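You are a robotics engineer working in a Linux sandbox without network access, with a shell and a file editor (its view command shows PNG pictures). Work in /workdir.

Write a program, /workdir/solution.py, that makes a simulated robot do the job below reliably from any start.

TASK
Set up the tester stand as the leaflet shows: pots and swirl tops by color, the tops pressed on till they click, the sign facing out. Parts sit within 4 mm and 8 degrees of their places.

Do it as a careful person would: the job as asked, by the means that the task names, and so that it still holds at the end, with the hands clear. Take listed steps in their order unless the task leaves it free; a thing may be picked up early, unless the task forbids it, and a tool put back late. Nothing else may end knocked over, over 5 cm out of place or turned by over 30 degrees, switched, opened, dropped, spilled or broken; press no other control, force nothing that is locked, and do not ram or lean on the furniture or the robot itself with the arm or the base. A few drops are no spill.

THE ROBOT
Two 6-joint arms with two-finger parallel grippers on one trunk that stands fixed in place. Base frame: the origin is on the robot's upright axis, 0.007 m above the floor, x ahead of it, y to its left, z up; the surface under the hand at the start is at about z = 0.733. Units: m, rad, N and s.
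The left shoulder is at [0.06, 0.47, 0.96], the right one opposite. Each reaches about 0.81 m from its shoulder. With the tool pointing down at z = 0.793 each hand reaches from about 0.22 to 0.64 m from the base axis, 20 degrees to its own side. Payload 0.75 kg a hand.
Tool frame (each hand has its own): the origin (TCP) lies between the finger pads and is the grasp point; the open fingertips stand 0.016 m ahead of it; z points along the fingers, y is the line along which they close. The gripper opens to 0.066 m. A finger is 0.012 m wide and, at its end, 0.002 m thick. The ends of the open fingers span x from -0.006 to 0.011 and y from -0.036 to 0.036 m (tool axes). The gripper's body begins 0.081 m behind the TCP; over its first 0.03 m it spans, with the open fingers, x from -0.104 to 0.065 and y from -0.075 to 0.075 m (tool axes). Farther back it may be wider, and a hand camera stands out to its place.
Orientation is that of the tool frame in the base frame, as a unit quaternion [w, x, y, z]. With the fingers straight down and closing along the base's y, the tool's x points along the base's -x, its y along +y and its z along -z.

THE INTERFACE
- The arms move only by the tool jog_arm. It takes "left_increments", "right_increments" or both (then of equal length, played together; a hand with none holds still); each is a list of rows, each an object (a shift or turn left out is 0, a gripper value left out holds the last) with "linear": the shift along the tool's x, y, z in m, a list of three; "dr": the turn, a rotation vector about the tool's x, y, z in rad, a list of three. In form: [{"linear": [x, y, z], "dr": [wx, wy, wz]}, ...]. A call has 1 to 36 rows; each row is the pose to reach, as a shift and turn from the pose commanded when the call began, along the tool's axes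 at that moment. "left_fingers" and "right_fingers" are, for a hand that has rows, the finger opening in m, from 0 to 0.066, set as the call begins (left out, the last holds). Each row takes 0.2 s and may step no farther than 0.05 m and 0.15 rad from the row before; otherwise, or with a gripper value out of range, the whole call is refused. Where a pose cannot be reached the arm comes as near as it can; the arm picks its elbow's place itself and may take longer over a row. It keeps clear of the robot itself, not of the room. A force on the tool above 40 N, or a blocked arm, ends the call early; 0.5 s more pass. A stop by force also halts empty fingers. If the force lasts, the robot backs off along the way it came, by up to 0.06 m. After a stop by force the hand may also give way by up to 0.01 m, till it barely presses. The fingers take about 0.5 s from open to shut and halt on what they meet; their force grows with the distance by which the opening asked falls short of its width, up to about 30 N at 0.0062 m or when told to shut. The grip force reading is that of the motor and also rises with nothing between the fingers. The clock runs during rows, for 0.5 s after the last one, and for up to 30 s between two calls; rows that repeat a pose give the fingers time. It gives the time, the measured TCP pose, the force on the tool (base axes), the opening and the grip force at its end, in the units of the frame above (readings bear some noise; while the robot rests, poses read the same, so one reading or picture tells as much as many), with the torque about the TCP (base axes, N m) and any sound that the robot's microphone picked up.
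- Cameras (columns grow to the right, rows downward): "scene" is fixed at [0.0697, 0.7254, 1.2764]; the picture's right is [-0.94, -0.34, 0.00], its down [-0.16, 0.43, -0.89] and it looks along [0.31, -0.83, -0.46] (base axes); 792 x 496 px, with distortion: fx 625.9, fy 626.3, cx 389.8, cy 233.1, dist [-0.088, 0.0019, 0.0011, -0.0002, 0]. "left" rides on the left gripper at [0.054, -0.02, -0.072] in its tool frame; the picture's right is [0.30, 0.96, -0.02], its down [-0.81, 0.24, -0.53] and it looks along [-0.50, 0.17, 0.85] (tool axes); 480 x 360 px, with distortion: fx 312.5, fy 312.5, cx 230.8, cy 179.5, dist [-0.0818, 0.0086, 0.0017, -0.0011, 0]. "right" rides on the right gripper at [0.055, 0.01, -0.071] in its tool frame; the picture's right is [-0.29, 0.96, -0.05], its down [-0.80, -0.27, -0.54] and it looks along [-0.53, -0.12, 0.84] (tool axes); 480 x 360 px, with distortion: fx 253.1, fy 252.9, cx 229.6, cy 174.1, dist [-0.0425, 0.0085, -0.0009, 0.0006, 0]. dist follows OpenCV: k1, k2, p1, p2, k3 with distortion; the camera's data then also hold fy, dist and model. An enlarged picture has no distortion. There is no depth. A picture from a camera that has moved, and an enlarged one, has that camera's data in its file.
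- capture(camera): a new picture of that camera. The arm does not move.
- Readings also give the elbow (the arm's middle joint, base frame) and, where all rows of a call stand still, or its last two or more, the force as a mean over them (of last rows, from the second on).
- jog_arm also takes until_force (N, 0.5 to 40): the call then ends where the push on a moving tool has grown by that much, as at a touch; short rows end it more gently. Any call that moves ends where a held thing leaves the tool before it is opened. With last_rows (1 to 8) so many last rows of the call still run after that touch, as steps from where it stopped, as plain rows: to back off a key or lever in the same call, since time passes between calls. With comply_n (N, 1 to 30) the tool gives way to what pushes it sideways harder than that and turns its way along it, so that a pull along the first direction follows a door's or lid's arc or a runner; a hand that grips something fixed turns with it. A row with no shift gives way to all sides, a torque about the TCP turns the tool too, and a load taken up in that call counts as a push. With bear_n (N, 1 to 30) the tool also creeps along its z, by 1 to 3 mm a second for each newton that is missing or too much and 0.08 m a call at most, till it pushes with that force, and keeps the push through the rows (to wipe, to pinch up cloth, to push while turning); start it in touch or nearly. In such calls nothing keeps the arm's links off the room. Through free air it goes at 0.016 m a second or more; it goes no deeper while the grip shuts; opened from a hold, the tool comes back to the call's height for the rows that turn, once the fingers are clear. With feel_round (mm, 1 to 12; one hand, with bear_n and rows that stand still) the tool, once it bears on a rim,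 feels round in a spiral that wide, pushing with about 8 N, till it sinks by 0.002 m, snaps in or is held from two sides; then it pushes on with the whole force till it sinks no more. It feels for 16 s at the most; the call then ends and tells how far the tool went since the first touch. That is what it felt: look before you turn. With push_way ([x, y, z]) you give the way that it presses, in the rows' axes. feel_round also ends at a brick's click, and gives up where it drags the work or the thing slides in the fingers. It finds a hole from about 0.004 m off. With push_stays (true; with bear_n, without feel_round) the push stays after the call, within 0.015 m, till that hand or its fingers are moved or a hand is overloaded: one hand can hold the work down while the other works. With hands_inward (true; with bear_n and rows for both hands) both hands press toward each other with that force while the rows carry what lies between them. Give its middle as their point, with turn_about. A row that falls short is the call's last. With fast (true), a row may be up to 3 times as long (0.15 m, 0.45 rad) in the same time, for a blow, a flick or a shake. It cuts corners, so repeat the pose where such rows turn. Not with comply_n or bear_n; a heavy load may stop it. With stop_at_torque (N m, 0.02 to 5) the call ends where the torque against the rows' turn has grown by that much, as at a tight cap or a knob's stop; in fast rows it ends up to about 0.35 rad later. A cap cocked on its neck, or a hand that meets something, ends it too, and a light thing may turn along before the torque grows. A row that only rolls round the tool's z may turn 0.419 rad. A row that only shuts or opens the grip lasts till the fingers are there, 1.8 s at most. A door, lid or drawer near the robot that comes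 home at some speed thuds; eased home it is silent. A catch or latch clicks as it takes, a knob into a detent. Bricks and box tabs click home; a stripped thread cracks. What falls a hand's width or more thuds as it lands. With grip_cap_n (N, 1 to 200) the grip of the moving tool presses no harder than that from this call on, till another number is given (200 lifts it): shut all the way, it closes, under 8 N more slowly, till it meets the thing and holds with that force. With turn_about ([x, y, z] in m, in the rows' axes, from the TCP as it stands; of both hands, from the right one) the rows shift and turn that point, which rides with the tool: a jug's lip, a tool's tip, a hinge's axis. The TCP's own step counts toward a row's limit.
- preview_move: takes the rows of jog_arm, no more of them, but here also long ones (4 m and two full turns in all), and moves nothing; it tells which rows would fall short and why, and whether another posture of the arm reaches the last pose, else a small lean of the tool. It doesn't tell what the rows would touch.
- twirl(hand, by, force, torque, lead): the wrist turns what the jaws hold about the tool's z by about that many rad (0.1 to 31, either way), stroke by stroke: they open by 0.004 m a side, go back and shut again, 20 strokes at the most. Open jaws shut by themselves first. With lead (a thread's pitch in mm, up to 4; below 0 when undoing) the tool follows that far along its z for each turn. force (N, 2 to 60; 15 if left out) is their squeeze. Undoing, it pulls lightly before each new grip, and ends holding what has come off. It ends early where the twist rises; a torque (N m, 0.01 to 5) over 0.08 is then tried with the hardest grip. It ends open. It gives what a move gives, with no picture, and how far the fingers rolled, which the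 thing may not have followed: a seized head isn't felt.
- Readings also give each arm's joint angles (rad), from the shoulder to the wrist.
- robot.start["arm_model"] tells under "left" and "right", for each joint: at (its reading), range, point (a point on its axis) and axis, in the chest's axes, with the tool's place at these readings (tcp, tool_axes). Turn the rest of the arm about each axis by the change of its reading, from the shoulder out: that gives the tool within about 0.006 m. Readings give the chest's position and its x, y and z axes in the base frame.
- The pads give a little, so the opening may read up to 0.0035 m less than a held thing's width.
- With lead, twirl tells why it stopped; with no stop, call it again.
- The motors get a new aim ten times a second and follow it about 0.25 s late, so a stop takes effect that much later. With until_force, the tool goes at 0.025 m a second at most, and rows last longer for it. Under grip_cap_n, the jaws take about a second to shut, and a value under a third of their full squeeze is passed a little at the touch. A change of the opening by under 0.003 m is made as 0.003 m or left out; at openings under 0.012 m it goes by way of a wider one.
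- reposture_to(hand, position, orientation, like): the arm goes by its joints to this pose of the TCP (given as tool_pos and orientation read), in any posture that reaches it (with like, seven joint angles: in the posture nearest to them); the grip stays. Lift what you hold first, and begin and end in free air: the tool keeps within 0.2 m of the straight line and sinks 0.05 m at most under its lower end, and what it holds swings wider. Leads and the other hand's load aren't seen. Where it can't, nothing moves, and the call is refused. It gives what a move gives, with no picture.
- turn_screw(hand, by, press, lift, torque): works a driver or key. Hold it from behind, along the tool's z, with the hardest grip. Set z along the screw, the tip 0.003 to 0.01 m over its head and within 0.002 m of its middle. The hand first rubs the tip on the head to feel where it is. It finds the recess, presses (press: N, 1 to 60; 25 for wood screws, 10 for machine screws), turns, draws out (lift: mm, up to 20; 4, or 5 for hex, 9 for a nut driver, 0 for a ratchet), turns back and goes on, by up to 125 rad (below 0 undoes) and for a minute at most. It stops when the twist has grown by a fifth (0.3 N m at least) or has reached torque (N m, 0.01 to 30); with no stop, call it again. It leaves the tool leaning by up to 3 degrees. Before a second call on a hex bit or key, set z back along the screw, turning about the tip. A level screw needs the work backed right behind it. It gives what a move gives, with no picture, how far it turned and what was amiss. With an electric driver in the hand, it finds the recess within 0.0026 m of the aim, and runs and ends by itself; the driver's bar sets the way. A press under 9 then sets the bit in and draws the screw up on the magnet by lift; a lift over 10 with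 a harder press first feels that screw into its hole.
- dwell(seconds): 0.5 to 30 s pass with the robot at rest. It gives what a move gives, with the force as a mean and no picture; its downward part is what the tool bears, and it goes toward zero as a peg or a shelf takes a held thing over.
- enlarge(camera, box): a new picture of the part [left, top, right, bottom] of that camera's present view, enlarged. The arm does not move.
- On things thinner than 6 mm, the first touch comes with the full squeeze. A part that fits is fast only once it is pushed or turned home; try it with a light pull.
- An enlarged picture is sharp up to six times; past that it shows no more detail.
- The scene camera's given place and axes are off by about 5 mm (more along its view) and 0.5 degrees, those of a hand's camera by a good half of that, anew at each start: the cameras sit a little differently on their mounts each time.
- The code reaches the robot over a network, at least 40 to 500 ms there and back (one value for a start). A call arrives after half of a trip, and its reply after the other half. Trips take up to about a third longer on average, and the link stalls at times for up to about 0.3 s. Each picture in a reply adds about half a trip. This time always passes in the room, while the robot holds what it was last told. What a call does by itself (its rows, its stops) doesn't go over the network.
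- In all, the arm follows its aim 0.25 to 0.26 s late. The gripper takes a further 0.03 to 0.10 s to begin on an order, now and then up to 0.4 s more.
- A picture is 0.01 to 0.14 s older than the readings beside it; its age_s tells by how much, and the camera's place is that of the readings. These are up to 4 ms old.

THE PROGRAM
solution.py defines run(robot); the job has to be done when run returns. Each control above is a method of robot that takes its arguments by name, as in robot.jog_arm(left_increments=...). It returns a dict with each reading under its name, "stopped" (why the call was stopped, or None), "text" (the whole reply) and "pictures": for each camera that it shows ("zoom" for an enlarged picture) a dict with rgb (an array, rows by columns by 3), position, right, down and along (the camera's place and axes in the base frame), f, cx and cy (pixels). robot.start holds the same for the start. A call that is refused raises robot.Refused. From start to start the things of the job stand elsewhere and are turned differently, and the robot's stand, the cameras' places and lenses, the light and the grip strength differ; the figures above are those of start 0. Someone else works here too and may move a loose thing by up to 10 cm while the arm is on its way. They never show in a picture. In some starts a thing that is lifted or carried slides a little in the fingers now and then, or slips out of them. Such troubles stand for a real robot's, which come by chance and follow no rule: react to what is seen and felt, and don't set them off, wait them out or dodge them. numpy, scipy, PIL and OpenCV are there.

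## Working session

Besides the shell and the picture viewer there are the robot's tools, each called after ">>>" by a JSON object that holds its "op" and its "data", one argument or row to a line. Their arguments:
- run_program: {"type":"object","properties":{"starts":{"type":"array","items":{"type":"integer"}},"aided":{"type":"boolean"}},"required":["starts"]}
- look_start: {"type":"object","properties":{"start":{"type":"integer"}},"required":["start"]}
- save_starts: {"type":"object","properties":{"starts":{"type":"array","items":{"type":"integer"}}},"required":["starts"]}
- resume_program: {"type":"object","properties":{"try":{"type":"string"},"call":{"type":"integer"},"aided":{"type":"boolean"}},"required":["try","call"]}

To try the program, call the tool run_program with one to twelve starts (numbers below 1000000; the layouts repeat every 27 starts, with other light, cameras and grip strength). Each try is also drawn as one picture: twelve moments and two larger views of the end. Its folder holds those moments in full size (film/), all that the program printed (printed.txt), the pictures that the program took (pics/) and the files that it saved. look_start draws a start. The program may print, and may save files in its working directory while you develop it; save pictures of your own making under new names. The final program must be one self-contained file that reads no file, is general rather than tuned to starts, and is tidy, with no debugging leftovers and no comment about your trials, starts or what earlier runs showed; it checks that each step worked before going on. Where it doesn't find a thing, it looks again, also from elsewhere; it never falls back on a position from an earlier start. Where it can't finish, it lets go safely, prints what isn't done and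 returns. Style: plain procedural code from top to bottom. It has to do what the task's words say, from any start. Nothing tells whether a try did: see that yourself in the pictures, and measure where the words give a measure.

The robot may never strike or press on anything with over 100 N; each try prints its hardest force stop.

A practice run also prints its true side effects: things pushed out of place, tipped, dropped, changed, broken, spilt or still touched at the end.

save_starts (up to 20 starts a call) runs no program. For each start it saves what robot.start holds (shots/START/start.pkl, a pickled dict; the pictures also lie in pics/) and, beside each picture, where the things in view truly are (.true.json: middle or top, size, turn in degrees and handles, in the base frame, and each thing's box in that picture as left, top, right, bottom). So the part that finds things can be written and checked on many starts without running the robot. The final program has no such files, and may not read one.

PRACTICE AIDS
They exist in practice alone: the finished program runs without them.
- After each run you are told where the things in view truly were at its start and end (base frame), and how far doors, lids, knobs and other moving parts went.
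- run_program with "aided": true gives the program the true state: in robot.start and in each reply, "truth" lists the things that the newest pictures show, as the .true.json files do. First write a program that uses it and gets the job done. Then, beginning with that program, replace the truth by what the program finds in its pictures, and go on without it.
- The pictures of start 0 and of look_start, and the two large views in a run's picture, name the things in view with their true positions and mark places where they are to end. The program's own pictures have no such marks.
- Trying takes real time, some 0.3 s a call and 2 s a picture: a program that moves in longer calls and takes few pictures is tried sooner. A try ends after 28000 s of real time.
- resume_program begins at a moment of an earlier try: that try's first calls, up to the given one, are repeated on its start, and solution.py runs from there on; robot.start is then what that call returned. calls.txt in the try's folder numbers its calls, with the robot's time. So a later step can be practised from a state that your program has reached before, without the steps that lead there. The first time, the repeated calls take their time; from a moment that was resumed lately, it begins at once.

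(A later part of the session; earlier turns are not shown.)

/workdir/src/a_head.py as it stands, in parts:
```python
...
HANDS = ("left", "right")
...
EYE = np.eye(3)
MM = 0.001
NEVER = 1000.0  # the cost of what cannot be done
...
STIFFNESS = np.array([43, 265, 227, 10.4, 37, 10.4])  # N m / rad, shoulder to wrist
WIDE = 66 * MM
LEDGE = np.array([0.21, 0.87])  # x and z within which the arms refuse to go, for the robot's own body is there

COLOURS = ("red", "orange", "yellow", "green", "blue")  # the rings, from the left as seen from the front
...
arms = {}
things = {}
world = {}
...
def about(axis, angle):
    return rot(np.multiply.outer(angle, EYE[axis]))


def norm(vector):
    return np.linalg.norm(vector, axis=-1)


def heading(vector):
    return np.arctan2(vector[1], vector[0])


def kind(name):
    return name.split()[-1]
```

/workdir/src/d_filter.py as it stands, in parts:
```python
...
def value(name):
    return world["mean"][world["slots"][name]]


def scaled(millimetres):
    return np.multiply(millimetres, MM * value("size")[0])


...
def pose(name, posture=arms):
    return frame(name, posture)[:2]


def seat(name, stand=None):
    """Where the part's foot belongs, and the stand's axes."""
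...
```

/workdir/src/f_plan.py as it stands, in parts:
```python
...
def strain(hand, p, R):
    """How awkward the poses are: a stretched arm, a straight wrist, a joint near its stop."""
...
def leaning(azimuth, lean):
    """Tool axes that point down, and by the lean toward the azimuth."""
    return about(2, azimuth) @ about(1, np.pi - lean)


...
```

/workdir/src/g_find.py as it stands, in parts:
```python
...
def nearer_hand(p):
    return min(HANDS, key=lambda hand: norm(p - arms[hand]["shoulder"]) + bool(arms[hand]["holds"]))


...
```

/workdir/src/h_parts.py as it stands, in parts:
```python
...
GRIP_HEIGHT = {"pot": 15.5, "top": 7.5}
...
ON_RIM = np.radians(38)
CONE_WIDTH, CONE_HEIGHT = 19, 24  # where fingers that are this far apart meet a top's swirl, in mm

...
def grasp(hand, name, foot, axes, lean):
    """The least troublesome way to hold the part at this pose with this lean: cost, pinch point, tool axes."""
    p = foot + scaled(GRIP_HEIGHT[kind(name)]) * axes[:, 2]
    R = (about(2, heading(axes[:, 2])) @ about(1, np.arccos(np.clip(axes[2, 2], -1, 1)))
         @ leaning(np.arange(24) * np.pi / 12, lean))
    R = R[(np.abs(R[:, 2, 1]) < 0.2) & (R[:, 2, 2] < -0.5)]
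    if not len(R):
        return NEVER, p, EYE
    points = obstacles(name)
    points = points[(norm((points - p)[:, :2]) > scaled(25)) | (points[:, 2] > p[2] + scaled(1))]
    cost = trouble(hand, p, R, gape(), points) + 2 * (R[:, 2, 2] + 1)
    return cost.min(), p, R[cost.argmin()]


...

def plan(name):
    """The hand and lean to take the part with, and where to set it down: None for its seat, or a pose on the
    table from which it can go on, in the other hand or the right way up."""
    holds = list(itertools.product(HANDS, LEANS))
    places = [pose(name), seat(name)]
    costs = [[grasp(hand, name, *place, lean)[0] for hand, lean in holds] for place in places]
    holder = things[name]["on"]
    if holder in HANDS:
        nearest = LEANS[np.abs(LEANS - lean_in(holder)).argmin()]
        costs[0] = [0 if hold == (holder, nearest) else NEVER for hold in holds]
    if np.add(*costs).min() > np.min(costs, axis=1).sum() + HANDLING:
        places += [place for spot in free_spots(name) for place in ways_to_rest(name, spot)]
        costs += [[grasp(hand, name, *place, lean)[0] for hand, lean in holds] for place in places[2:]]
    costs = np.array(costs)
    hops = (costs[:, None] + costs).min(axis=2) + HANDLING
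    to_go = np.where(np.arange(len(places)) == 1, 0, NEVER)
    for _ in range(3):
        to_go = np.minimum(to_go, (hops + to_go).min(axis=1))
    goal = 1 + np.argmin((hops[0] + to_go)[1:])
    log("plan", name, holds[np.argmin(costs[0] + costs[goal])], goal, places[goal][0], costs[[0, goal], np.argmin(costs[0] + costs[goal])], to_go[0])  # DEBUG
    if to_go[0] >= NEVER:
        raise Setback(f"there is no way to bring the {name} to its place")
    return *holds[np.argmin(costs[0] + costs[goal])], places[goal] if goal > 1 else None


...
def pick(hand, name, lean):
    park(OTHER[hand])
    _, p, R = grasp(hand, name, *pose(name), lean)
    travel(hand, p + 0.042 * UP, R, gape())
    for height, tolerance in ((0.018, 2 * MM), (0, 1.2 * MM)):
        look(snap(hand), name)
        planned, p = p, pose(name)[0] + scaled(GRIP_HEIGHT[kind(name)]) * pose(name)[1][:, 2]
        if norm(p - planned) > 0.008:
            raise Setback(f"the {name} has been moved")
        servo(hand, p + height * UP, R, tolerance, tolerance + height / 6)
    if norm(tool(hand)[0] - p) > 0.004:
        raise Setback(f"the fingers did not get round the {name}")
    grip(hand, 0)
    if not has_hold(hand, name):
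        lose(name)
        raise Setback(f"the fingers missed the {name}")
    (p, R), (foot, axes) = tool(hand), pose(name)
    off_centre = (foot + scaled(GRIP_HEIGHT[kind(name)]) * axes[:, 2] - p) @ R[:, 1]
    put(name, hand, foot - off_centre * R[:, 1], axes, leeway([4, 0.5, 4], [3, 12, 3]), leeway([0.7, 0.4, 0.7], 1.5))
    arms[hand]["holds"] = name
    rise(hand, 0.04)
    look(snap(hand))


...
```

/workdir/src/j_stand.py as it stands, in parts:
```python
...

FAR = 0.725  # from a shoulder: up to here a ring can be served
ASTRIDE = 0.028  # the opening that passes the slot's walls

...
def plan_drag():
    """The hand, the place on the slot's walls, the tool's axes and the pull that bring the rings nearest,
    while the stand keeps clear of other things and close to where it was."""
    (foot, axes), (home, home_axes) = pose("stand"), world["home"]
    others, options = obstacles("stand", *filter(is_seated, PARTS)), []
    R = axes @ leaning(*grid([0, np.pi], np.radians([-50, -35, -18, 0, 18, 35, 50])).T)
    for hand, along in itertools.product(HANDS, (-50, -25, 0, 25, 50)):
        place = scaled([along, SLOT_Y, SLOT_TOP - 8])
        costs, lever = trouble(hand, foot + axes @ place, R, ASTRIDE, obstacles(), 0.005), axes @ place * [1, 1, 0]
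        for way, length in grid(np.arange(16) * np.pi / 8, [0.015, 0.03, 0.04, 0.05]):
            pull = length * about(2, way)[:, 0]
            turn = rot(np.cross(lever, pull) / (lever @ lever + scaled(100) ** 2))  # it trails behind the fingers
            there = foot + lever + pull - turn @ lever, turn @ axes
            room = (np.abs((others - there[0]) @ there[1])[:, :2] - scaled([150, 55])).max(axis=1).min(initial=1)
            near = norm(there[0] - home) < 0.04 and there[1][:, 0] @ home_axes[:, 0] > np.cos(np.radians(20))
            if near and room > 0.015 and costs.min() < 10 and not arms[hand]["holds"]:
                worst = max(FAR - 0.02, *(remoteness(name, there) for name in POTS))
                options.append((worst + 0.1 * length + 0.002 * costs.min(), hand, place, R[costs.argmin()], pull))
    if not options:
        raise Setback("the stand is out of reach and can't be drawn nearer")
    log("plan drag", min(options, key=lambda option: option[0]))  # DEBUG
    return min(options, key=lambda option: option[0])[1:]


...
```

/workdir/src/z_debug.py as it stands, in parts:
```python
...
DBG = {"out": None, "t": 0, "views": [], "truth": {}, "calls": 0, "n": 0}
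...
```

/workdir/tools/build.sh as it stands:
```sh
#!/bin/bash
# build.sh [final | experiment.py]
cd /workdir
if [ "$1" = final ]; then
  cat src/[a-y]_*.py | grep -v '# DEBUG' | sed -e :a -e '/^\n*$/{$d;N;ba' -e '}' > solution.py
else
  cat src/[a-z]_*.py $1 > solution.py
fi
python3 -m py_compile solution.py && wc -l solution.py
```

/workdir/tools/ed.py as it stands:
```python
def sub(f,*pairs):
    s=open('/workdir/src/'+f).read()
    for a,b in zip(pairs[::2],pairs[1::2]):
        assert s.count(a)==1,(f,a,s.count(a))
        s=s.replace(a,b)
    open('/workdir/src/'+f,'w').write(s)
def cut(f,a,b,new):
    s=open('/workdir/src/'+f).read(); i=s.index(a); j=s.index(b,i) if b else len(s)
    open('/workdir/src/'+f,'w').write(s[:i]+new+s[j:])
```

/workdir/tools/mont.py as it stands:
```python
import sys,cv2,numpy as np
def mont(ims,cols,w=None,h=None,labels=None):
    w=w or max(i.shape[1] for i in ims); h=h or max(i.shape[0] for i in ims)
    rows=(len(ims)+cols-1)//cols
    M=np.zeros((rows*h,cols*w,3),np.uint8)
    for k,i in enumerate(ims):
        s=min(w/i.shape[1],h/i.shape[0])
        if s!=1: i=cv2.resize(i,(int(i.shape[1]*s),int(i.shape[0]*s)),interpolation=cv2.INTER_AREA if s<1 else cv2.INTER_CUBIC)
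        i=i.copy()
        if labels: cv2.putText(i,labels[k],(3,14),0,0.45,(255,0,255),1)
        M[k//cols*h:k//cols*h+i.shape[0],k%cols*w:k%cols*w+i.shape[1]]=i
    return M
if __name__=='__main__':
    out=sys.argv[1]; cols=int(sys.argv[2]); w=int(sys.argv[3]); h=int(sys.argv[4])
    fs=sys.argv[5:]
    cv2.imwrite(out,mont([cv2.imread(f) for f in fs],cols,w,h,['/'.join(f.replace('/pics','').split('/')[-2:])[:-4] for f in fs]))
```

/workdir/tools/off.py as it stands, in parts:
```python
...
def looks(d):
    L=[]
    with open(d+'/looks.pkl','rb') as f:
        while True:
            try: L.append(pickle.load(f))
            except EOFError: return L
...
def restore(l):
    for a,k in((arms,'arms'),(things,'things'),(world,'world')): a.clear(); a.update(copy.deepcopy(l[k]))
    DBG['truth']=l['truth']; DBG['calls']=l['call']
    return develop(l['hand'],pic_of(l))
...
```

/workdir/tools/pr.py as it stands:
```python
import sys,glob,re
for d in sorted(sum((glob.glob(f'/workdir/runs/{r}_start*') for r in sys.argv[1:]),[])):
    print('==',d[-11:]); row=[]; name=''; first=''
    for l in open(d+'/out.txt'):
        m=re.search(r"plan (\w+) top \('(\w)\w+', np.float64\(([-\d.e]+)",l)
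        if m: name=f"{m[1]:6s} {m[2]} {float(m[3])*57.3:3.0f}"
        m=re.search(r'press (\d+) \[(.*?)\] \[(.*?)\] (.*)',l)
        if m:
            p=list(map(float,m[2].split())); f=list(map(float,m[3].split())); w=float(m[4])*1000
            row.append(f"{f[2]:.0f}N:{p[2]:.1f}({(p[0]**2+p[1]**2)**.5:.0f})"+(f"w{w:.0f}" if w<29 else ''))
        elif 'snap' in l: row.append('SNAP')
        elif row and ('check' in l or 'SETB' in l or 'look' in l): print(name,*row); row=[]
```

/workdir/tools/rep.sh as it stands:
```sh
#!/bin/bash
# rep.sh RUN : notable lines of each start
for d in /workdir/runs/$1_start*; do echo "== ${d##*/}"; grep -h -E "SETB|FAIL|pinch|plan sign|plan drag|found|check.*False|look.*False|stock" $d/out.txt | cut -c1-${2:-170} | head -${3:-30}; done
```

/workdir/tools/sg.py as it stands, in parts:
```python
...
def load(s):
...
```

```bash
cd /workdir; python3 tools/pr.py 022; tools/rep.sh 022 170 14; grep -A8 "look blue top.*False" runs/022_start1/out.txt | cut -c1-250 | head -12
```

```text
== /022_start1
green  l  10 11N:-3.1(4)w20 16N:-4.8(4)w20 20N:-5.0(4)w20 SNAP 20N:-6.7(5)w21
yellow r  28 SNAP 11N:-2.3(3)w18
orange l  20 12N:-3.1(2)w20 SNAP 14N:-4.6(1)w20
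red    l   0 11N:-2.2(2)w19 SNAP 14N:-3.1(2)w18
== /022_start2
red    l  28 11N:-3.2(3)w20 16N:-4.8(5)w21 SNAP 19N:-6.1(5)w21
orange r  45 12N:-2.6(2)w20 16N:-3.4(2)w21 18N:-3.7(2)w21 SNAP 20N:-5.3(3)w21
yellow l  10 12N:0.0(1)w18 SNAP 16N:-0.9(1)w18
green  r  20 13N:-0.4(1)w19 SNAP 16N:-1.5(0)w19
blue   l   0 12N:-1.8(1)w20 SNAP 14N:-3.2(1)w21
== /022_start5
blue   l  36 10N:-3.5(4)w20 16N:-4.0(3)w20 SNAP 17N:-5.2(4)w20
green  r  10 SNAP 9N:-4.3(4)w20
yellow r  10 10N:-2.3(3)w19 15N:-4.3(2)w20 SNAP 17N:-5.7(2)w20
orange r   0 10N:-2.1(0)w19 13N:-3.6(1)w20 SNAP 18N:-5.0(1)w20
red    r  20 8N:-2.0(1)w18 SNAP 14N:-3.2(0)w18
== /022_start8
blue   l  45 12N:-3.8(4)w20 SNAP 16N:-5.4(4)w21
green  r  36 12N:-3.2(3)w20 SNAP 14N:-4.8(4)w21
yellow r  20 10N:-3.3(5)w21 16N:-5.6(5)w21 18N:-6.2(5)w22 SNAP 20N:-9.4(7)w22
orange l  20 10N:-3.9(4)w21 18N:-4.3(3)w21 SNAP 18N:-5.7(4)w21
red    r  10 13N:-0.5(1)w18 14N:-0.8(1)w18 SNAP 17N:-2.4(1)w19
== 022_start1
[46 #28] stock [0.739] [0.983] stand err[-2.3, 4.9, -2.1] tilt 0.0/0 yaw0.1 sign err[1.3, 5.6, -3.0] tilt 0.4/0 yaw0.4 []
[414 #273] look blue top err[-36.8, -69.3, -1.4] tilt 0.0/0 False -0.00 chi-1; []
[414 #273] SETBACK blue top the blue top is not where it was
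[423 #279] found blue top err[-1.7, 5.1, -1.4] tilt 0.0/0
[423 #279] SETBACK blue top there is no way to bring the blue top to its place
[427 #281] SETBACK blue top there is no way to bring the blue top to its place
[430 #283] SETBACK blue top there is no way to bring the blue top to its place
[463 #309] servo FAILED 3 [-1.2  2.1 -3. ] turn [ 0.4  0.3 -0. ] F [-0.3 -1.1  6.6]
[536 #367] SETBACK blue top there is no way to bring the blue top to its place
[539 #369] SETBACK blue top there is no way to bring the blue top to its place
[542 #371] SETBACK blue top there is no way to bring the blue top to its place
[545 #373] SETBACK blue top there is no way to bring the blue top to its place
[545 #373] SETBACK blue top there is no way to bring the blue top to its place
[545 #373] SETBACK blue top there is no way to bring the blue top to its place
== 022_start2
[44 #28] stock [0.748] [1.015] stand err[1.7, -2.8, 0.2] tilt 0.0/0 yaw-0.5 sign err[1.3, -4.0, -0.9] tilt 0.4/0 yaw0.4 []
[80 #47] servo FAILED 3 [-0.7  0.6 -2. ] turn [ 0.2  0.  -0.1] F [0.5 0.7 2.1]
[259 #191] check False red top err[2.5, -4.2, -1.0] tilt 0.2/0 True 0.85 off[-0.7 -0.4  0.1];
[279 #207] check False red top err[2.3, -4.0, -0.0] tilt 0.3/0 True 0.81 off[-0.4 -0.7  0.1];
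[420 #314] servo FAILED 2 [-0.6  0.4 -1.8] turn [-0.  -0.1  0. ] F [ 0.6 -0.6 -0.1]
[441 #332] look stand err[2.1, -3.3, -0.3] tilt 0.0/0 yaw-0.5 True 0.95 chi0; blue pot err[2.6, -2.5, -0.6] tilt 0.1/0 True 0.97 chi-1; blue top err[1.4, -2.8, -0.9] tilt
[473 #356] plan sign 24 [('right', 42, 18, 3)] take 25.7 rest 1.1
[507 #380] pinch on sign [True, True] [41.866 -0.877 95.912] 19.338341423358983 sign err[1.8, -3.0, -1.1] tilt 34.3/34 yaw-0.5
[512 #381] plan sign 0 [('right', 42, 18, 3)] take 0.0 rest 1.1
[544 #407] check True sign err[1.3, -3.8, -1.0] tilt 0.8/1 yaw-0.7 True 0.81 off[ 0.2 -0.2 -0.2]; blue top err[1.1, -2.9, -0.2] tilt 0.2/0 True 0.89 off[ 0.3 -0.1  0.1]; 
== 022_start5
[48 #28] stock [0.731] [0.955] stand err[1.0, -1.4, 0.1] tilt 0.0/0 yaw0.0 sign err[0.2, -2.4, -1.6] tilt 1.2/1 yaw0.3 []
[469 #319] plan sign 14 [('right', -42, 0, 0)] take 10.5 rest 1.9
[508 #339] pinch on sign [True, True] [-42.871  -1.015  91.456] -2.299840853612851 sign err[0.8, -1.6, -1.1] tilt 28.5/28 yaw0.1
[513 #340] plan sign 0 [('right', -42, 0, 0)] take 0.0 rest 1.9
[548 #360] check True sign err[1.0, -0.6, 0.6] tilt 0.2/0 yaw0.0 True 0.86 off[-0.5  0.3 -0.1]; blue top err[1.3, -0.7, -0.1] tilt 0.1/0 False 0.00 off[ 0.   0.2 -0.2]; g
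[551 #362] check True blue top err[1.2, -0.7, -0.2] tilt 0.1/0 True 0.92 off[-0.1  0.1 -0.3]; red top err[1.0, -0.5, -0.1] tilt 0.1/0 False 0.00 off[-0.5 -0.2 -0.2];
== 022_start8
[45 #28] stock [0.743] [0.995] stand err[-2.6, 1.1, -1.4] tilt 0.0/0 yaw0.0 sign err[-2.1, 1.1, -2.8] tilt 0.3/0 yaw-0.1 []
[175 #112] plan drag (np.float64(0.7208647203859418), 'left', array([-0.05 ,  0.043,  0.036]), array([[-0.95 ,  0.035,  0.309],
[186 #122] servo FAILED 3 [-3.7 -3.9 -0.4] turn [-0.1 -0.1 -0.6] F [ 5.9 -1.6 -3.4]
[189 #125] servo FAILED 3 [-5.5 -5.9 -0.3] turn [-0.2 -0.1 -0.8] F [ 9.7 -2.2 -2.4]
[192 #128] servo FAILED 3 [-1.5 -2.7 -0.5] turn [-0.5  0.  -0.3] F [ 5.4  2.2 -1.4]
[207 #139] found stand err[-2.3, 1.0, -1.4] tilt 0.0/0 yaw0.4
[363 #252] servo FAILED 3 [-0.8 -0.3 -1.7] turn [-0.1  0.1  0.1] F [-0.5  0.   1.8]
[395 #273] look orange top err[-27.1, -90.0, -1.1] tilt 0.0/0 False 0.05 chi-1; []
[395 #273] SETBACK orange top the orange top is not where it was
[404 #279] found orange top err[-3.2, 0.9, -1.1] tilt 0.0/0
[491 #348] plan sign 2 [('right', 42, 35, 0), ('left', -42, -35, 0)] take 2.0 rest 8.4
[528 #369] pinch on sign [True, True] [42.91  -0.581 85.961] -34.42582818726523 sign err[-2.3, 0.5, -1.0] tilt 43.4/43 yaw-0.1
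[533 #370] plan sign 0 [('right', 42, 35, 0), ('left', -42, -35, 0)] take 0.0 rest 8.4
[565 #386] pinch on sign [True, True] [-42.222  -0.596  86.257] 33.257726097766174 sign err[-3.1, 1.1, -1.9] tilt 43.0/43 yaw-0.1
[414 #273] look blue top err[-36.8, -69.3, -1.4] tilt 0.0/0 False -0.00 chi-1; []
[414 #273] SETBACK blue top the blue top is not where it was
[423 #279] guesses blue top [(0.9, [0.65, -0.01], 1), (0.89, [0.65, -0.01], 1)]
[423 #279] found blue top err[-1.7, 5.1, -1.4] tilt 0.0/0
[423 #279] plan blue top ('right', np.float64(0.17453292519943295)) 1 [ 0.438 -0.045  0.785] [1000.03     0.031] 1000.0
[423 #279] SETBACK blue top there is no way to bring the blue top to its place
[427 #281] plan blue top ('right', np.float64(0.17453292519943295)) 1 [ 0.438 -0.045  0.785] [1000.03     0.031] 1000.0
[427 #281] SETBACK blue top there is no way to bring the blue top to its place
[430 #283] plan blue top ('right', np.float64(0.17453292519943295)) 1 [ 0.438 -0.045  0.785] [1000.03     0.031] 1000.0
```

```bash
cd /workdir
cat > tmp/e1.py <<'E'
exec(open('/workdir/tools/ed.py').read())
sub('h_parts.py','CONE_WIDTH, CONE_HEIGHT = 19, 24','CONE_WIDTH, CONE_HEIGHT = 19, 22.5',
'''    R = (about(2, heading(axes[:, 2])) @ about(1, np.arccos(np.clip(axes[2, 2], -1, 1)))
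         @ leaning(np.arange(24) * np.pi / 12, lean))
''','''    way, tilt = heading(axes[:, 2]), np.arccos(np.clip(axes[2, 2], -1, 1))
    first = heading(p - arms[hand]["shoulder"]) - way if tilt < 0.3 else 0
    R = about(2, way) @ about(1, tilt) @ leaning(first + np.arange(24) * np.pi / 12, lean)
''',
'''def plan(name):''','''def near_side(name):
    """The pose to reach for: the part's own, or a little short of it if it stands at the end of the arm's reach."""
    foot, axes = pose(name)
    out = (foot - arms[nearer_hand(foot)]["shoulder"]) * [1, 1, 0]
    return foot - out / norm(out) * np.interp(norm(out), [FAR, FAR + 0.024], [0, 0.013]), axes


def plan(name):''','places = [pose(name), seat(name)]','places = [near_side(name), seat(name)]',
'grasp(hand, name, *pose(name), lean)','grasp(hand, name, *near_side(name), lean)',
'planned, p = p, pose(name)[0] + scaled','planned, p = p, near_side(name)[0] + scaled')
sub('j_stand.py','FAR = 0.725  # from a shoulder: up to here a ring can be served\n','','[0.015, 0.03, 0.04, 0.05]','[0.015, 0.025, 0.035, 0.043]',
 '''near = norm(there[0] - home) < 0.04 and''','''near = norm([there[0], foot + pull] - home).max() < 0.045 and''')
sub('a_head.py','WIDE = 66 * MM\n','WIDE = 66 * MM\nFAR = 0.725  # from a shoulder, over the table: up to here a hand works with ease\n')
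E
python3 tmp/e1.py; cat > tmp/t.py <<'E'
exec(open('/workdir/tools/off.py').read())
L={l['call']:l for l in looks('runs/022_start1')}
restore(L[max(L)])
print(arms['right']['limits'], value('right joints'), value('left joints'))
n='blue top'; print(pose(n), norm((pose(n)[0]-arms['right']['shoulder'])[:2]))
things.pop('sign')
for dz in (-.009,0,.009):
  world['mean'][world['slots']['table']]=.74+dz
  for r in (.71,.72,.73,.735,.74,.745,.75):
    p=arms['right']['shoulder']+r*np.array([.8,.6,0]); p[2]=value('table')[0]
    print(dz,r,[round(grasp('right',n,p,EYE,np.radians(l))[0],1) for l in (36,45,50,55,60,-35,-45)])
E
python3 tmp/t.py
```

```text
[[-3.054 -1.619 -0.161 -3.055 -1.833 -3.053]
 [ 3.055  1.418  2.911  3.054  2.199  3.055]] [-0.018 -0.003  0.005  0.069 -0.007 -0.055] [ 0.001 -0.     0.006  0.019  0.016  0.034]
(array([ 0.65 , -0.016,  0.74 ]), array([[1., 0., 0.],
       [0., 1., 0.],
       [0., 0., 1.]])) 0.7443343132282595
-0.009 0.71 [np.float64(1000.4), np.float64(2.3), np.float64(3.3), np.float64(4.9), np.float64(8.2), np.float64(1000.4), np.float64(4.2)]
-0.009 0.72 [np.float64(1000.4), np.float64(3.5), np.float64(4.4), np.float64(5.5), np.float64(9.7), np.float64(1000.4), np.float64(6.3)]
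-0.009 0.73 [np.float64(1000.4), np.float64(1000.6), np.float64(6.9), np.float64(11.0), np.float64(14.7), np.float64(1000.4), np.float64(1000.6)]
-0.009 0.735 [np.float64(1000.4), np.float64(1000.6), np.float64(1000.7), np.float64(1000.9), np.float64(1001.0), np.float64(1000.4), np.float64(1000.6)]
-0.009 0.74 [np.float64(1000.4), np.float64(1000.6), np.float64(1000.7), np.float64(1000.9), np.float64(1001.0), np.float64(1000.4), np.float64(1000.6)]
-0.009 0.745 [np.float64(1000.4), np.float64(1000.6), np.float64(1000.7), np.float64(1000.9), np.float64(1001.0), np.float64(1000.4), np.float64(1000.6)]
-0.009 0.75 [np.float64(1000.4), np.float64(1000.6), np.float64(1000.7), np.float64(1000.9), np.float64(1001.0), np.float64(1000.4), np.float64(1000.6)]
0 0.71 [np.float64(1000.4), np.float64(1.7), np.float64(3.0), np.float64(4.7), np.float64(8.1), np.float64(1000.4), np.float64(3.7)]
0 0.72 [np.float64(1000.4), np.float64(2.6), np.float64(3.3), np.float64(4.7), np.float64(9.0), np.float64(1000.4), np.float64(5.0)]
0 0.73 [np.float64(1000.4), np.float64(1000.6), np.float64(5.5), np.float64(6.0), np.float64(11.1), np.float64(1000.4), np.float64(1000.6)]
0 0.735 [np.float64(1000.4), np.float64(1000.6), np.float64(1000.7), np.float64(9.8), np.float64(15.7), np.float64(1000.4), np.float64(1000.6)]
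0 0.74 [np.float64(1000.4), np.float64(1000.6), np.float64(1000.7), np.float64(1000.9), np.float64(1001.0), np.float64(1000.4), np.float64(1000.6)]
0 0.745 [np.float64(1000.4), np.float64(1000.6), np.float64(1000.7), np.float64(1000.9), np.float64(1001.0), np.float64(1000.4), np.float64(1000.6)]
0 0.75 [np.float64(1000.4), np.float64(1000.6), np.float64(1000.7), np.float64(1000.9), np.float64(1001.0), np.float64(1000.4), np.float64(1000.6)]
0.009 0.71 [np.float64(3.1), np.float64(1.4), np.float64(2.8), np.float64(4.0), np.float64(8.2), np.float64(1000.4), np.float64(3.6)]
0.009 0.72 [np.float64(1000.4), np.float64(2.0), np.float64(2.6), np.float64(4.2), np.float64(8.7), np.float64(1000.4), np.float64(4.2)]
0.009 0.73 [np.float64(1000.4), np.float64(3.8), np.float64(4.2), np.float64(4.8), np.float64(10.2), np.float64(1000.4), np.float64(1000.6)]
0.009 0.735 [np.float64(1000.4), np.float64(1000.6), np.float64(5.0), np.float64(5.8), np.float64(11.1), np.float64(1000.4), np.float64(1000.6)]
0.009 0.74 [np.float64(1000.4), np.float64(1000.6), np.float64(1000.7), np.float64(8.7), np.float64(17.0), np.float64(1000.4), np.float64(1000.6)]
0.009 0.745 [np.float64(1000.4), np.float64(1000.6), np.float64(1000.7), np.float64(1000.9), np.float64(1001.0), np.float64(1000.4), np.float64(1000.6)]
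0.009 0.75 [np.float64(1000.4), np.float64(1000.6), np.float64(1000.7), np.float64(1000.9), np.float64(1001.0), np.float64(1000.4), np.float64(1000.6)]
```

```bash
cd /workdir && cat > tmp/e1.py <<'E'
exec(open('/workdir/tools/ed.py').read())
cut('h_parts.py','def near_side(','def plan(','''def near_side(name):
    """The pose to reach for: the part's own, or a little short of it if it stands at the end of the arm's reach."""
    foot, axes = pose(name)
    hand = nearer_hand(foot)
    out = about(2, heading(foot - arms[hand]["shoulder"]))
    feet = foot - np.outer(np.arange(16) * MM, out[:, 0])
    costs = strain(hand, feet + out @ scaled([2, 0, GRIP_HEIGHT[kind(name)]]), out @ leaning(0, np.radians(55)))
    return feet[np.argmax(costs < NEVER)], axes


''')
E
python3 tmp/e1.py
cat > tools/res.sh <<'E'
#!/bin/bash
# res.sh 022_start1 279 [extra.py]: debug build that restores the program's state at that capture call
cd /workdir
python3 - "$1" "$2" <<'P'
import sys,pickle,base64,zlib
with open(f'/workdir/runs/{sys.argv[1]}/looks.pkl','rb') as f:
    while True:
        l=pickle.load(f)
        if l['call']==int(sys.argv[2]): break
b=base64.b64encode(zlib.compress(pickle.dumps({k:l[k] for k in('arms','things','world','truth','call')}))).decode()
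open('/workdir/tmp/res.py','w').write(f'''
import base64,zlib
def set_up(robot):
    l=pickle.loads(zlib.decompress(base64.b64decode("{b}")))
    arms.update(l['arms']); things.update(l['things']); world.update(l['world'],robot=robot); DBG.update(truth=l['truth'],calls=l['call'])
''')
P
cat tmp/res.py $3 > tmp/res2.py; tools/build.sh tmp/res2.py
E
chmod +x tools/res.sh; tools/res.sh 022_start1 281; sed -n '279,283p' runs/022_start1/calls.txt
```

```text
1683 solution.py
279 423.2 s capture
280 425.0 s jog_arm
281 426.9 s jog_arm
282 428.1 s jog_arm
283 429.9 s jog_armTraceback (most recent call last):
  File "<stdin>", line 4, in <module>
EOFError: Ran out of input
cat: tmp/res.py: No such file or directory
```

>>> {"op": "resume_program", "data": {
  "try": "022_start1",
  "call": 281,
  "aided": true
}}

```text
start 1: the program crashed; ended at 427 s after 0 calls; force stops 0; side effects: none; picture: runs/023_start1/film.png
truly, at the start (base frame, m): tester stand middle [0.489, 0.054, 0.763], turned -111.0 degrees; red tester pot middle [0.683, -0.146, 0.753], turned 126.0 degrees; orange tester pot middle [0.396, -0.265, 0.753], turned 113.0 degrees; yellow tester pot middle [0.322, 0.135, 0.753], turned -130.0 degrees; green tester pot middle [0.552, 0.287, 0.753], turned -134.0 degrees; blue tester pot middle [0.427, -0.139, 0.753], turned -77.0 degrees; tester sign middle [0.673, -0.24, 0.799], turned -92.0 degrees; red swirl top middle [0.484, 0.306, 0.759], turned -159.0 degrees; orange swirl top middle [0.625, 0.231, 0.759], turned 147.0 degrees; yellow swirl top middle [0.515, -0.233, 0.759], turned -37.0 degrees; green swirl top middle [0.453, 0.349, 0.759], turned 169.0 degrees; blue swirl top middle [0.617, -0.095, 0.759], turned -102.0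 degrees; shelf divider middle [0.445, -0.438, 0.769], turned -92.0 degrees; glue stick pack middle [0.563, -0.393, 0.786], turned -132.0 degrees; shelf divider middle [0.444, -0.476, 0.769], turned -92.0 degrees; shelf divider middle [0.443, -0.514, 0.769], turned -92.0 degrees
truly, at the end (base frame, m): tester stand middle [0.489, 0.054, 0.763], turned -111.0 degrees; red tester pot middle [0.523, 0.164, 0.779], turned -159.0 degrees; orange tester pot middle [0.502, 0.111, 0.779], turned 141.0 degrees; yellow tester pot middle [0.482, 0.057, 0.779], turned -142.0 degrees; green tester pot middle [0.461, 0.005, 0.779], turned -178.0 degrees; blue tester pot middle [0.44, -0.049, 0.779], turned -77.0 degrees; tester sign middle [0.676, -0.24, 0.799], turned -92.0 degrees; red swirl top middle [0.484, 0.306, 0.759], turned -159.0 degrees; orange swirl top middle [0.625, 0.231, 0.759], turned 147.0 degrees; yellow swirl top middle [0.482, 0.057, 0.804], turned 42.0 degrees; green swirl top middle [0.461, 0.005, 0.804], turned 154.0 degrees; blue swirl top middle [0.652, -0.021, 0.759], turned -97.0 degrees; glue stick pack middle [0.563, -0.393, 0.786], turned -132.0 degrees; crayon box middle [0.659, -0.43, 0.786], turned -127.0 degrees; shelf divider middle [0.445, -0.438, 0.769], turned -92.0 degrees; tape pack middle [0.547, -0.494, 0.78], turned -120.0 degrees
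Traceback (most recent call last):
  File "solution.py", line 1626, in run
    set_up(robot)
    ~~~~~~^^^^^^^
  File "solution.py", line 361, in set_up
    lens, axes = camera_pose(robot.start["pictures"][hand])
                             ~~~~~~~~~~~~~~~~~~~~~~~^^^^^^
KeyError: 'left'
```

```bash
cd /workdir && python3 - <<'E'
s=open('tools/res.sh').read()
s=s.replace("DBG.update(truth=l['truth'],calls=l['call'])\n","DBG.update(truth=l['truth'],calls=l['call'])\n    robot.start['pictures']={{h:robot.capture(camera=h)['pictures'][h] for h in HANDS}}; DBG['calls']+=2\n")
open('tools/res.sh','w').write(s)
E
tools/res.sh 022_start1 279
```

```text
1689 solution.py
```

>>> {"op": "resume_program", "data": {
  "try": "022_start1",
  "call": 279,
  "aided": true
}}

```text
start 1: the program ran to its end; ended at 610 s after 128 calls; force stops 0; side effects: none; picture: runs/024_start1/film.png
truly, at the start (base frame, m): tester stand middle [0.489, 0.054, 0.763], turned -111.0 degrees; red tester pot middle [0.683, -0.146, 0.753], turned 126.0 degrees; orange tester pot middle [0.396, -0.265, 0.753], turned 113.0 degrees; yellow tester pot middle [0.322, 0.135, 0.753], turned -130.0 degrees; green tester pot middle [0.552, 0.287, 0.753], turned -134.0 degrees; blue tester pot middle [0.427, -0.139, 0.753], turned -77.0 degrees; tester sign middle [0.673, -0.24, 0.799], turned -92.0 degrees; red swirl top middle [0.484, 0.306, 0.759], turned -159.0 degrees; orange swirl top middle [0.625, 0.231, 0.759], turned 147.0 degrees; yellow swirl top middle [0.515, -0.233, 0.759], turned -37.0 degrees; green swirl top middle [0.453, 0.349, 0.759], turned 169.0 degrees; blue swirl top middle [0.617, -0.095, 0.759], turned -102.0 degrees; shelf divider middle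 [0.445, -0.438, 0.769], turned -92.0 degrees; glue stick pack middle [0.563, -0.393, 0.786], turned -132.0 degrees; shelf divider middle [0.444, -0.476, 0.769], turned -92.0 degrees; shelf divider middle [0.443, -0.514, 0.769], turned -92.0 degrees
truly, at the end (base frame, m): tester stand middle [0.489, 0.054, 0.763], turned -111.0 degrees; red tester pot middle [0.523, 0.164, 0.779], turned -159.0 degrees; orange tester pot middle [0.502, 0.11, 0.779], turned 141.0 degrees; yellow tester pot middle [0.482, 0.057, 0.779], turned -142.0 degrees; green tester pot middle [0.461, 0.005, 0.779], turned -178.0 degrees; blue tester pot middle [0.44, -0.05, 0.779], turned -77.0 degrees; tester sign middle [0.528, 0.039, 0.819], turned -111.0 degrees; red swirl top middle [0.523, 0.164, 0.804], turned 146.0 degrees; orange swirl top middle [0.502, 0.11, 0.804], turned 115.0 degrees; yellow swirl top middle [0.482, 0.057, 0.804], turned 42.0 degrees; green swirl top middle [0.461, 0.005, 0.804], turned 154.0 degrees; blue swirl top middle [0.44, -0.05, 0.804], turned -69.0 degrees; shelf divider middle [0.445, -0.438, 0.769], turned -92.0 degrees; shelf divider middle [0.444, -0.476, 0.769], turned -92.0 degrees; shelf divider middle [0.443, -0.514, 0.769], turned -92.0 degrees; tape pack middle [0.547, -0.494, 0.78], turned -120.0 degrees
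The tester stand is set up.
```

```bash
cd /workdir && head -24 runs/024_start1/out.txt | cut -c1-230; python3 tools/pr.py 024; tools/build.sh
```

```text
[434 #287] guesses blue top [(0.9, [0.65, -0.02], 1), (0.88, [0.65, -0.01], 1)]
[434 #287] found blue top err[-1.6, 5.1, -1.4] tilt 0.0/0
[434 #287] plan blue top ('right', np.float64(0.9599310885968813)) 1 [ 0.438 -0.045  0.785] [12.24   1.575] 17.815178506658953
[438 #289] look blue top err[-1.6, 5.1, -1.4] tilt 0.0/0 True 0.91 chi0; []
[440 #291] servo ok 2 [0.3 1.3 1.5] turn [ 0.2 -0.1  0.2] F [-4.  -4.6  2.4]
[440 #292] look blue top err[-1.4, 5.1, -1.4] tilt 0.0/0 True 0.90 chi1; []
[444 #295] servo ok 3 [0.2 0.1 0.6] turn [-0.1 -0.3  0.2] F [ 3.7  4.2 -2.9]
[447 #298] look blue top err[-1.5, 5.6, -2.1] tilt 1.4/0 True 0.93 chi1; []
[450 #300] look stand err[-2.6, 4.5, -1.5] tilt 0.0/0 yaw0.0 True 0.95 chi2; blue pot err[-2.2, 3.7, -1.2] tilt 0.3/0 True 0.92 chi1; blue top err[-1.8, 4.2, -1.9] tilt 0.8/1 True 0.94 chi1; []
[453 #302] servo ok 2 [ 0.1 -0.3 -0.4] turn [ 0.6 -0.8 -0.6] F [-2.5 -1.4  1.3]
[454 #303] servo ok 1 [ 0.4  0.1 -0.6] turn [ 0.7 -0.8 -0.7] F [-2.4 -1.3  1.5]
[456 #304] EVENT right {'heard': 'snap'}
[456 #304] press 9 [-0.3 -0.8 -0.5] [ 1.8  3.  12.7] 0.0313
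[461 #308] check True blue top err[-1.8, 4.7, -0.8] tilt 0.0/0 False 0.89 off[ 0. -0.  0.];
[465 #310] check True blue top err[-2.3, 4.2, -1.0] tilt 0.1/0 True 0.88 off[ 0.6 -0.3 -0.2];
[465 #310] plan orange top ('left', np.float64(0.3490658503988659)) 1 [0.5   0.115 0.785] [0.121 0.155] 4.275894552400787
[473 #313] look orange top err[-3.8, 4.5, -1.4] tilt 0.0/0 True 0.94 chi2; []
[476 #315] servo ok 2 [ 0.9 -1.2  1. ] turn [-0.  -0.4  0. ] F [-5.2  1.9  0.6]
[476 #316] look orange top err[-3.9, 4.5, -1.4] tilt 0.0/0 True 0.94 chi1; []
[478 #318] servo ok 2 [ 0.1 -0.6  1. ] turn [-0.1 -0.4  0. ] F [-5.1  2.6  0.6]
[482 #321] look orange top err[-3.4, 5.4, -1.6] tilt 0.7/1 True 0.94 chi1; []
[485 #323] look stand err[-2.7, 4.3, -1.4] tilt 0.0/0 yaw-0.0 True 0.94 chi1; orange pot err[-2.9, 3.6, -1.2] tilt 0.1/0 True 0.95 chi1; orange top err[-2.4, 3.7, -2.0] tilt 0.3/0 True 0.91 chi1; ['sign']
[488 #326] servo ok 3 [-0.1  0.6 -1.4] turn [-0.2 -0.1  0.2] F [0.1 0.2 0.7]
[489 #327] servo ok 1 [ 0.8  0.  -1.3] turn [-0.  -0.1 -0. ] F [ 0.2 -0.7  1.6]
== /024_start1
blue   r  55 SNAP 13N:-0.5(1)
orange l  20 9N:-0.1(1) 14N:-0.5(1) SNAP 16N:-1.5(0)
red    l   0 14N:1.9(1) SNAP 15N:1.2(1)
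1683 solution.py
```

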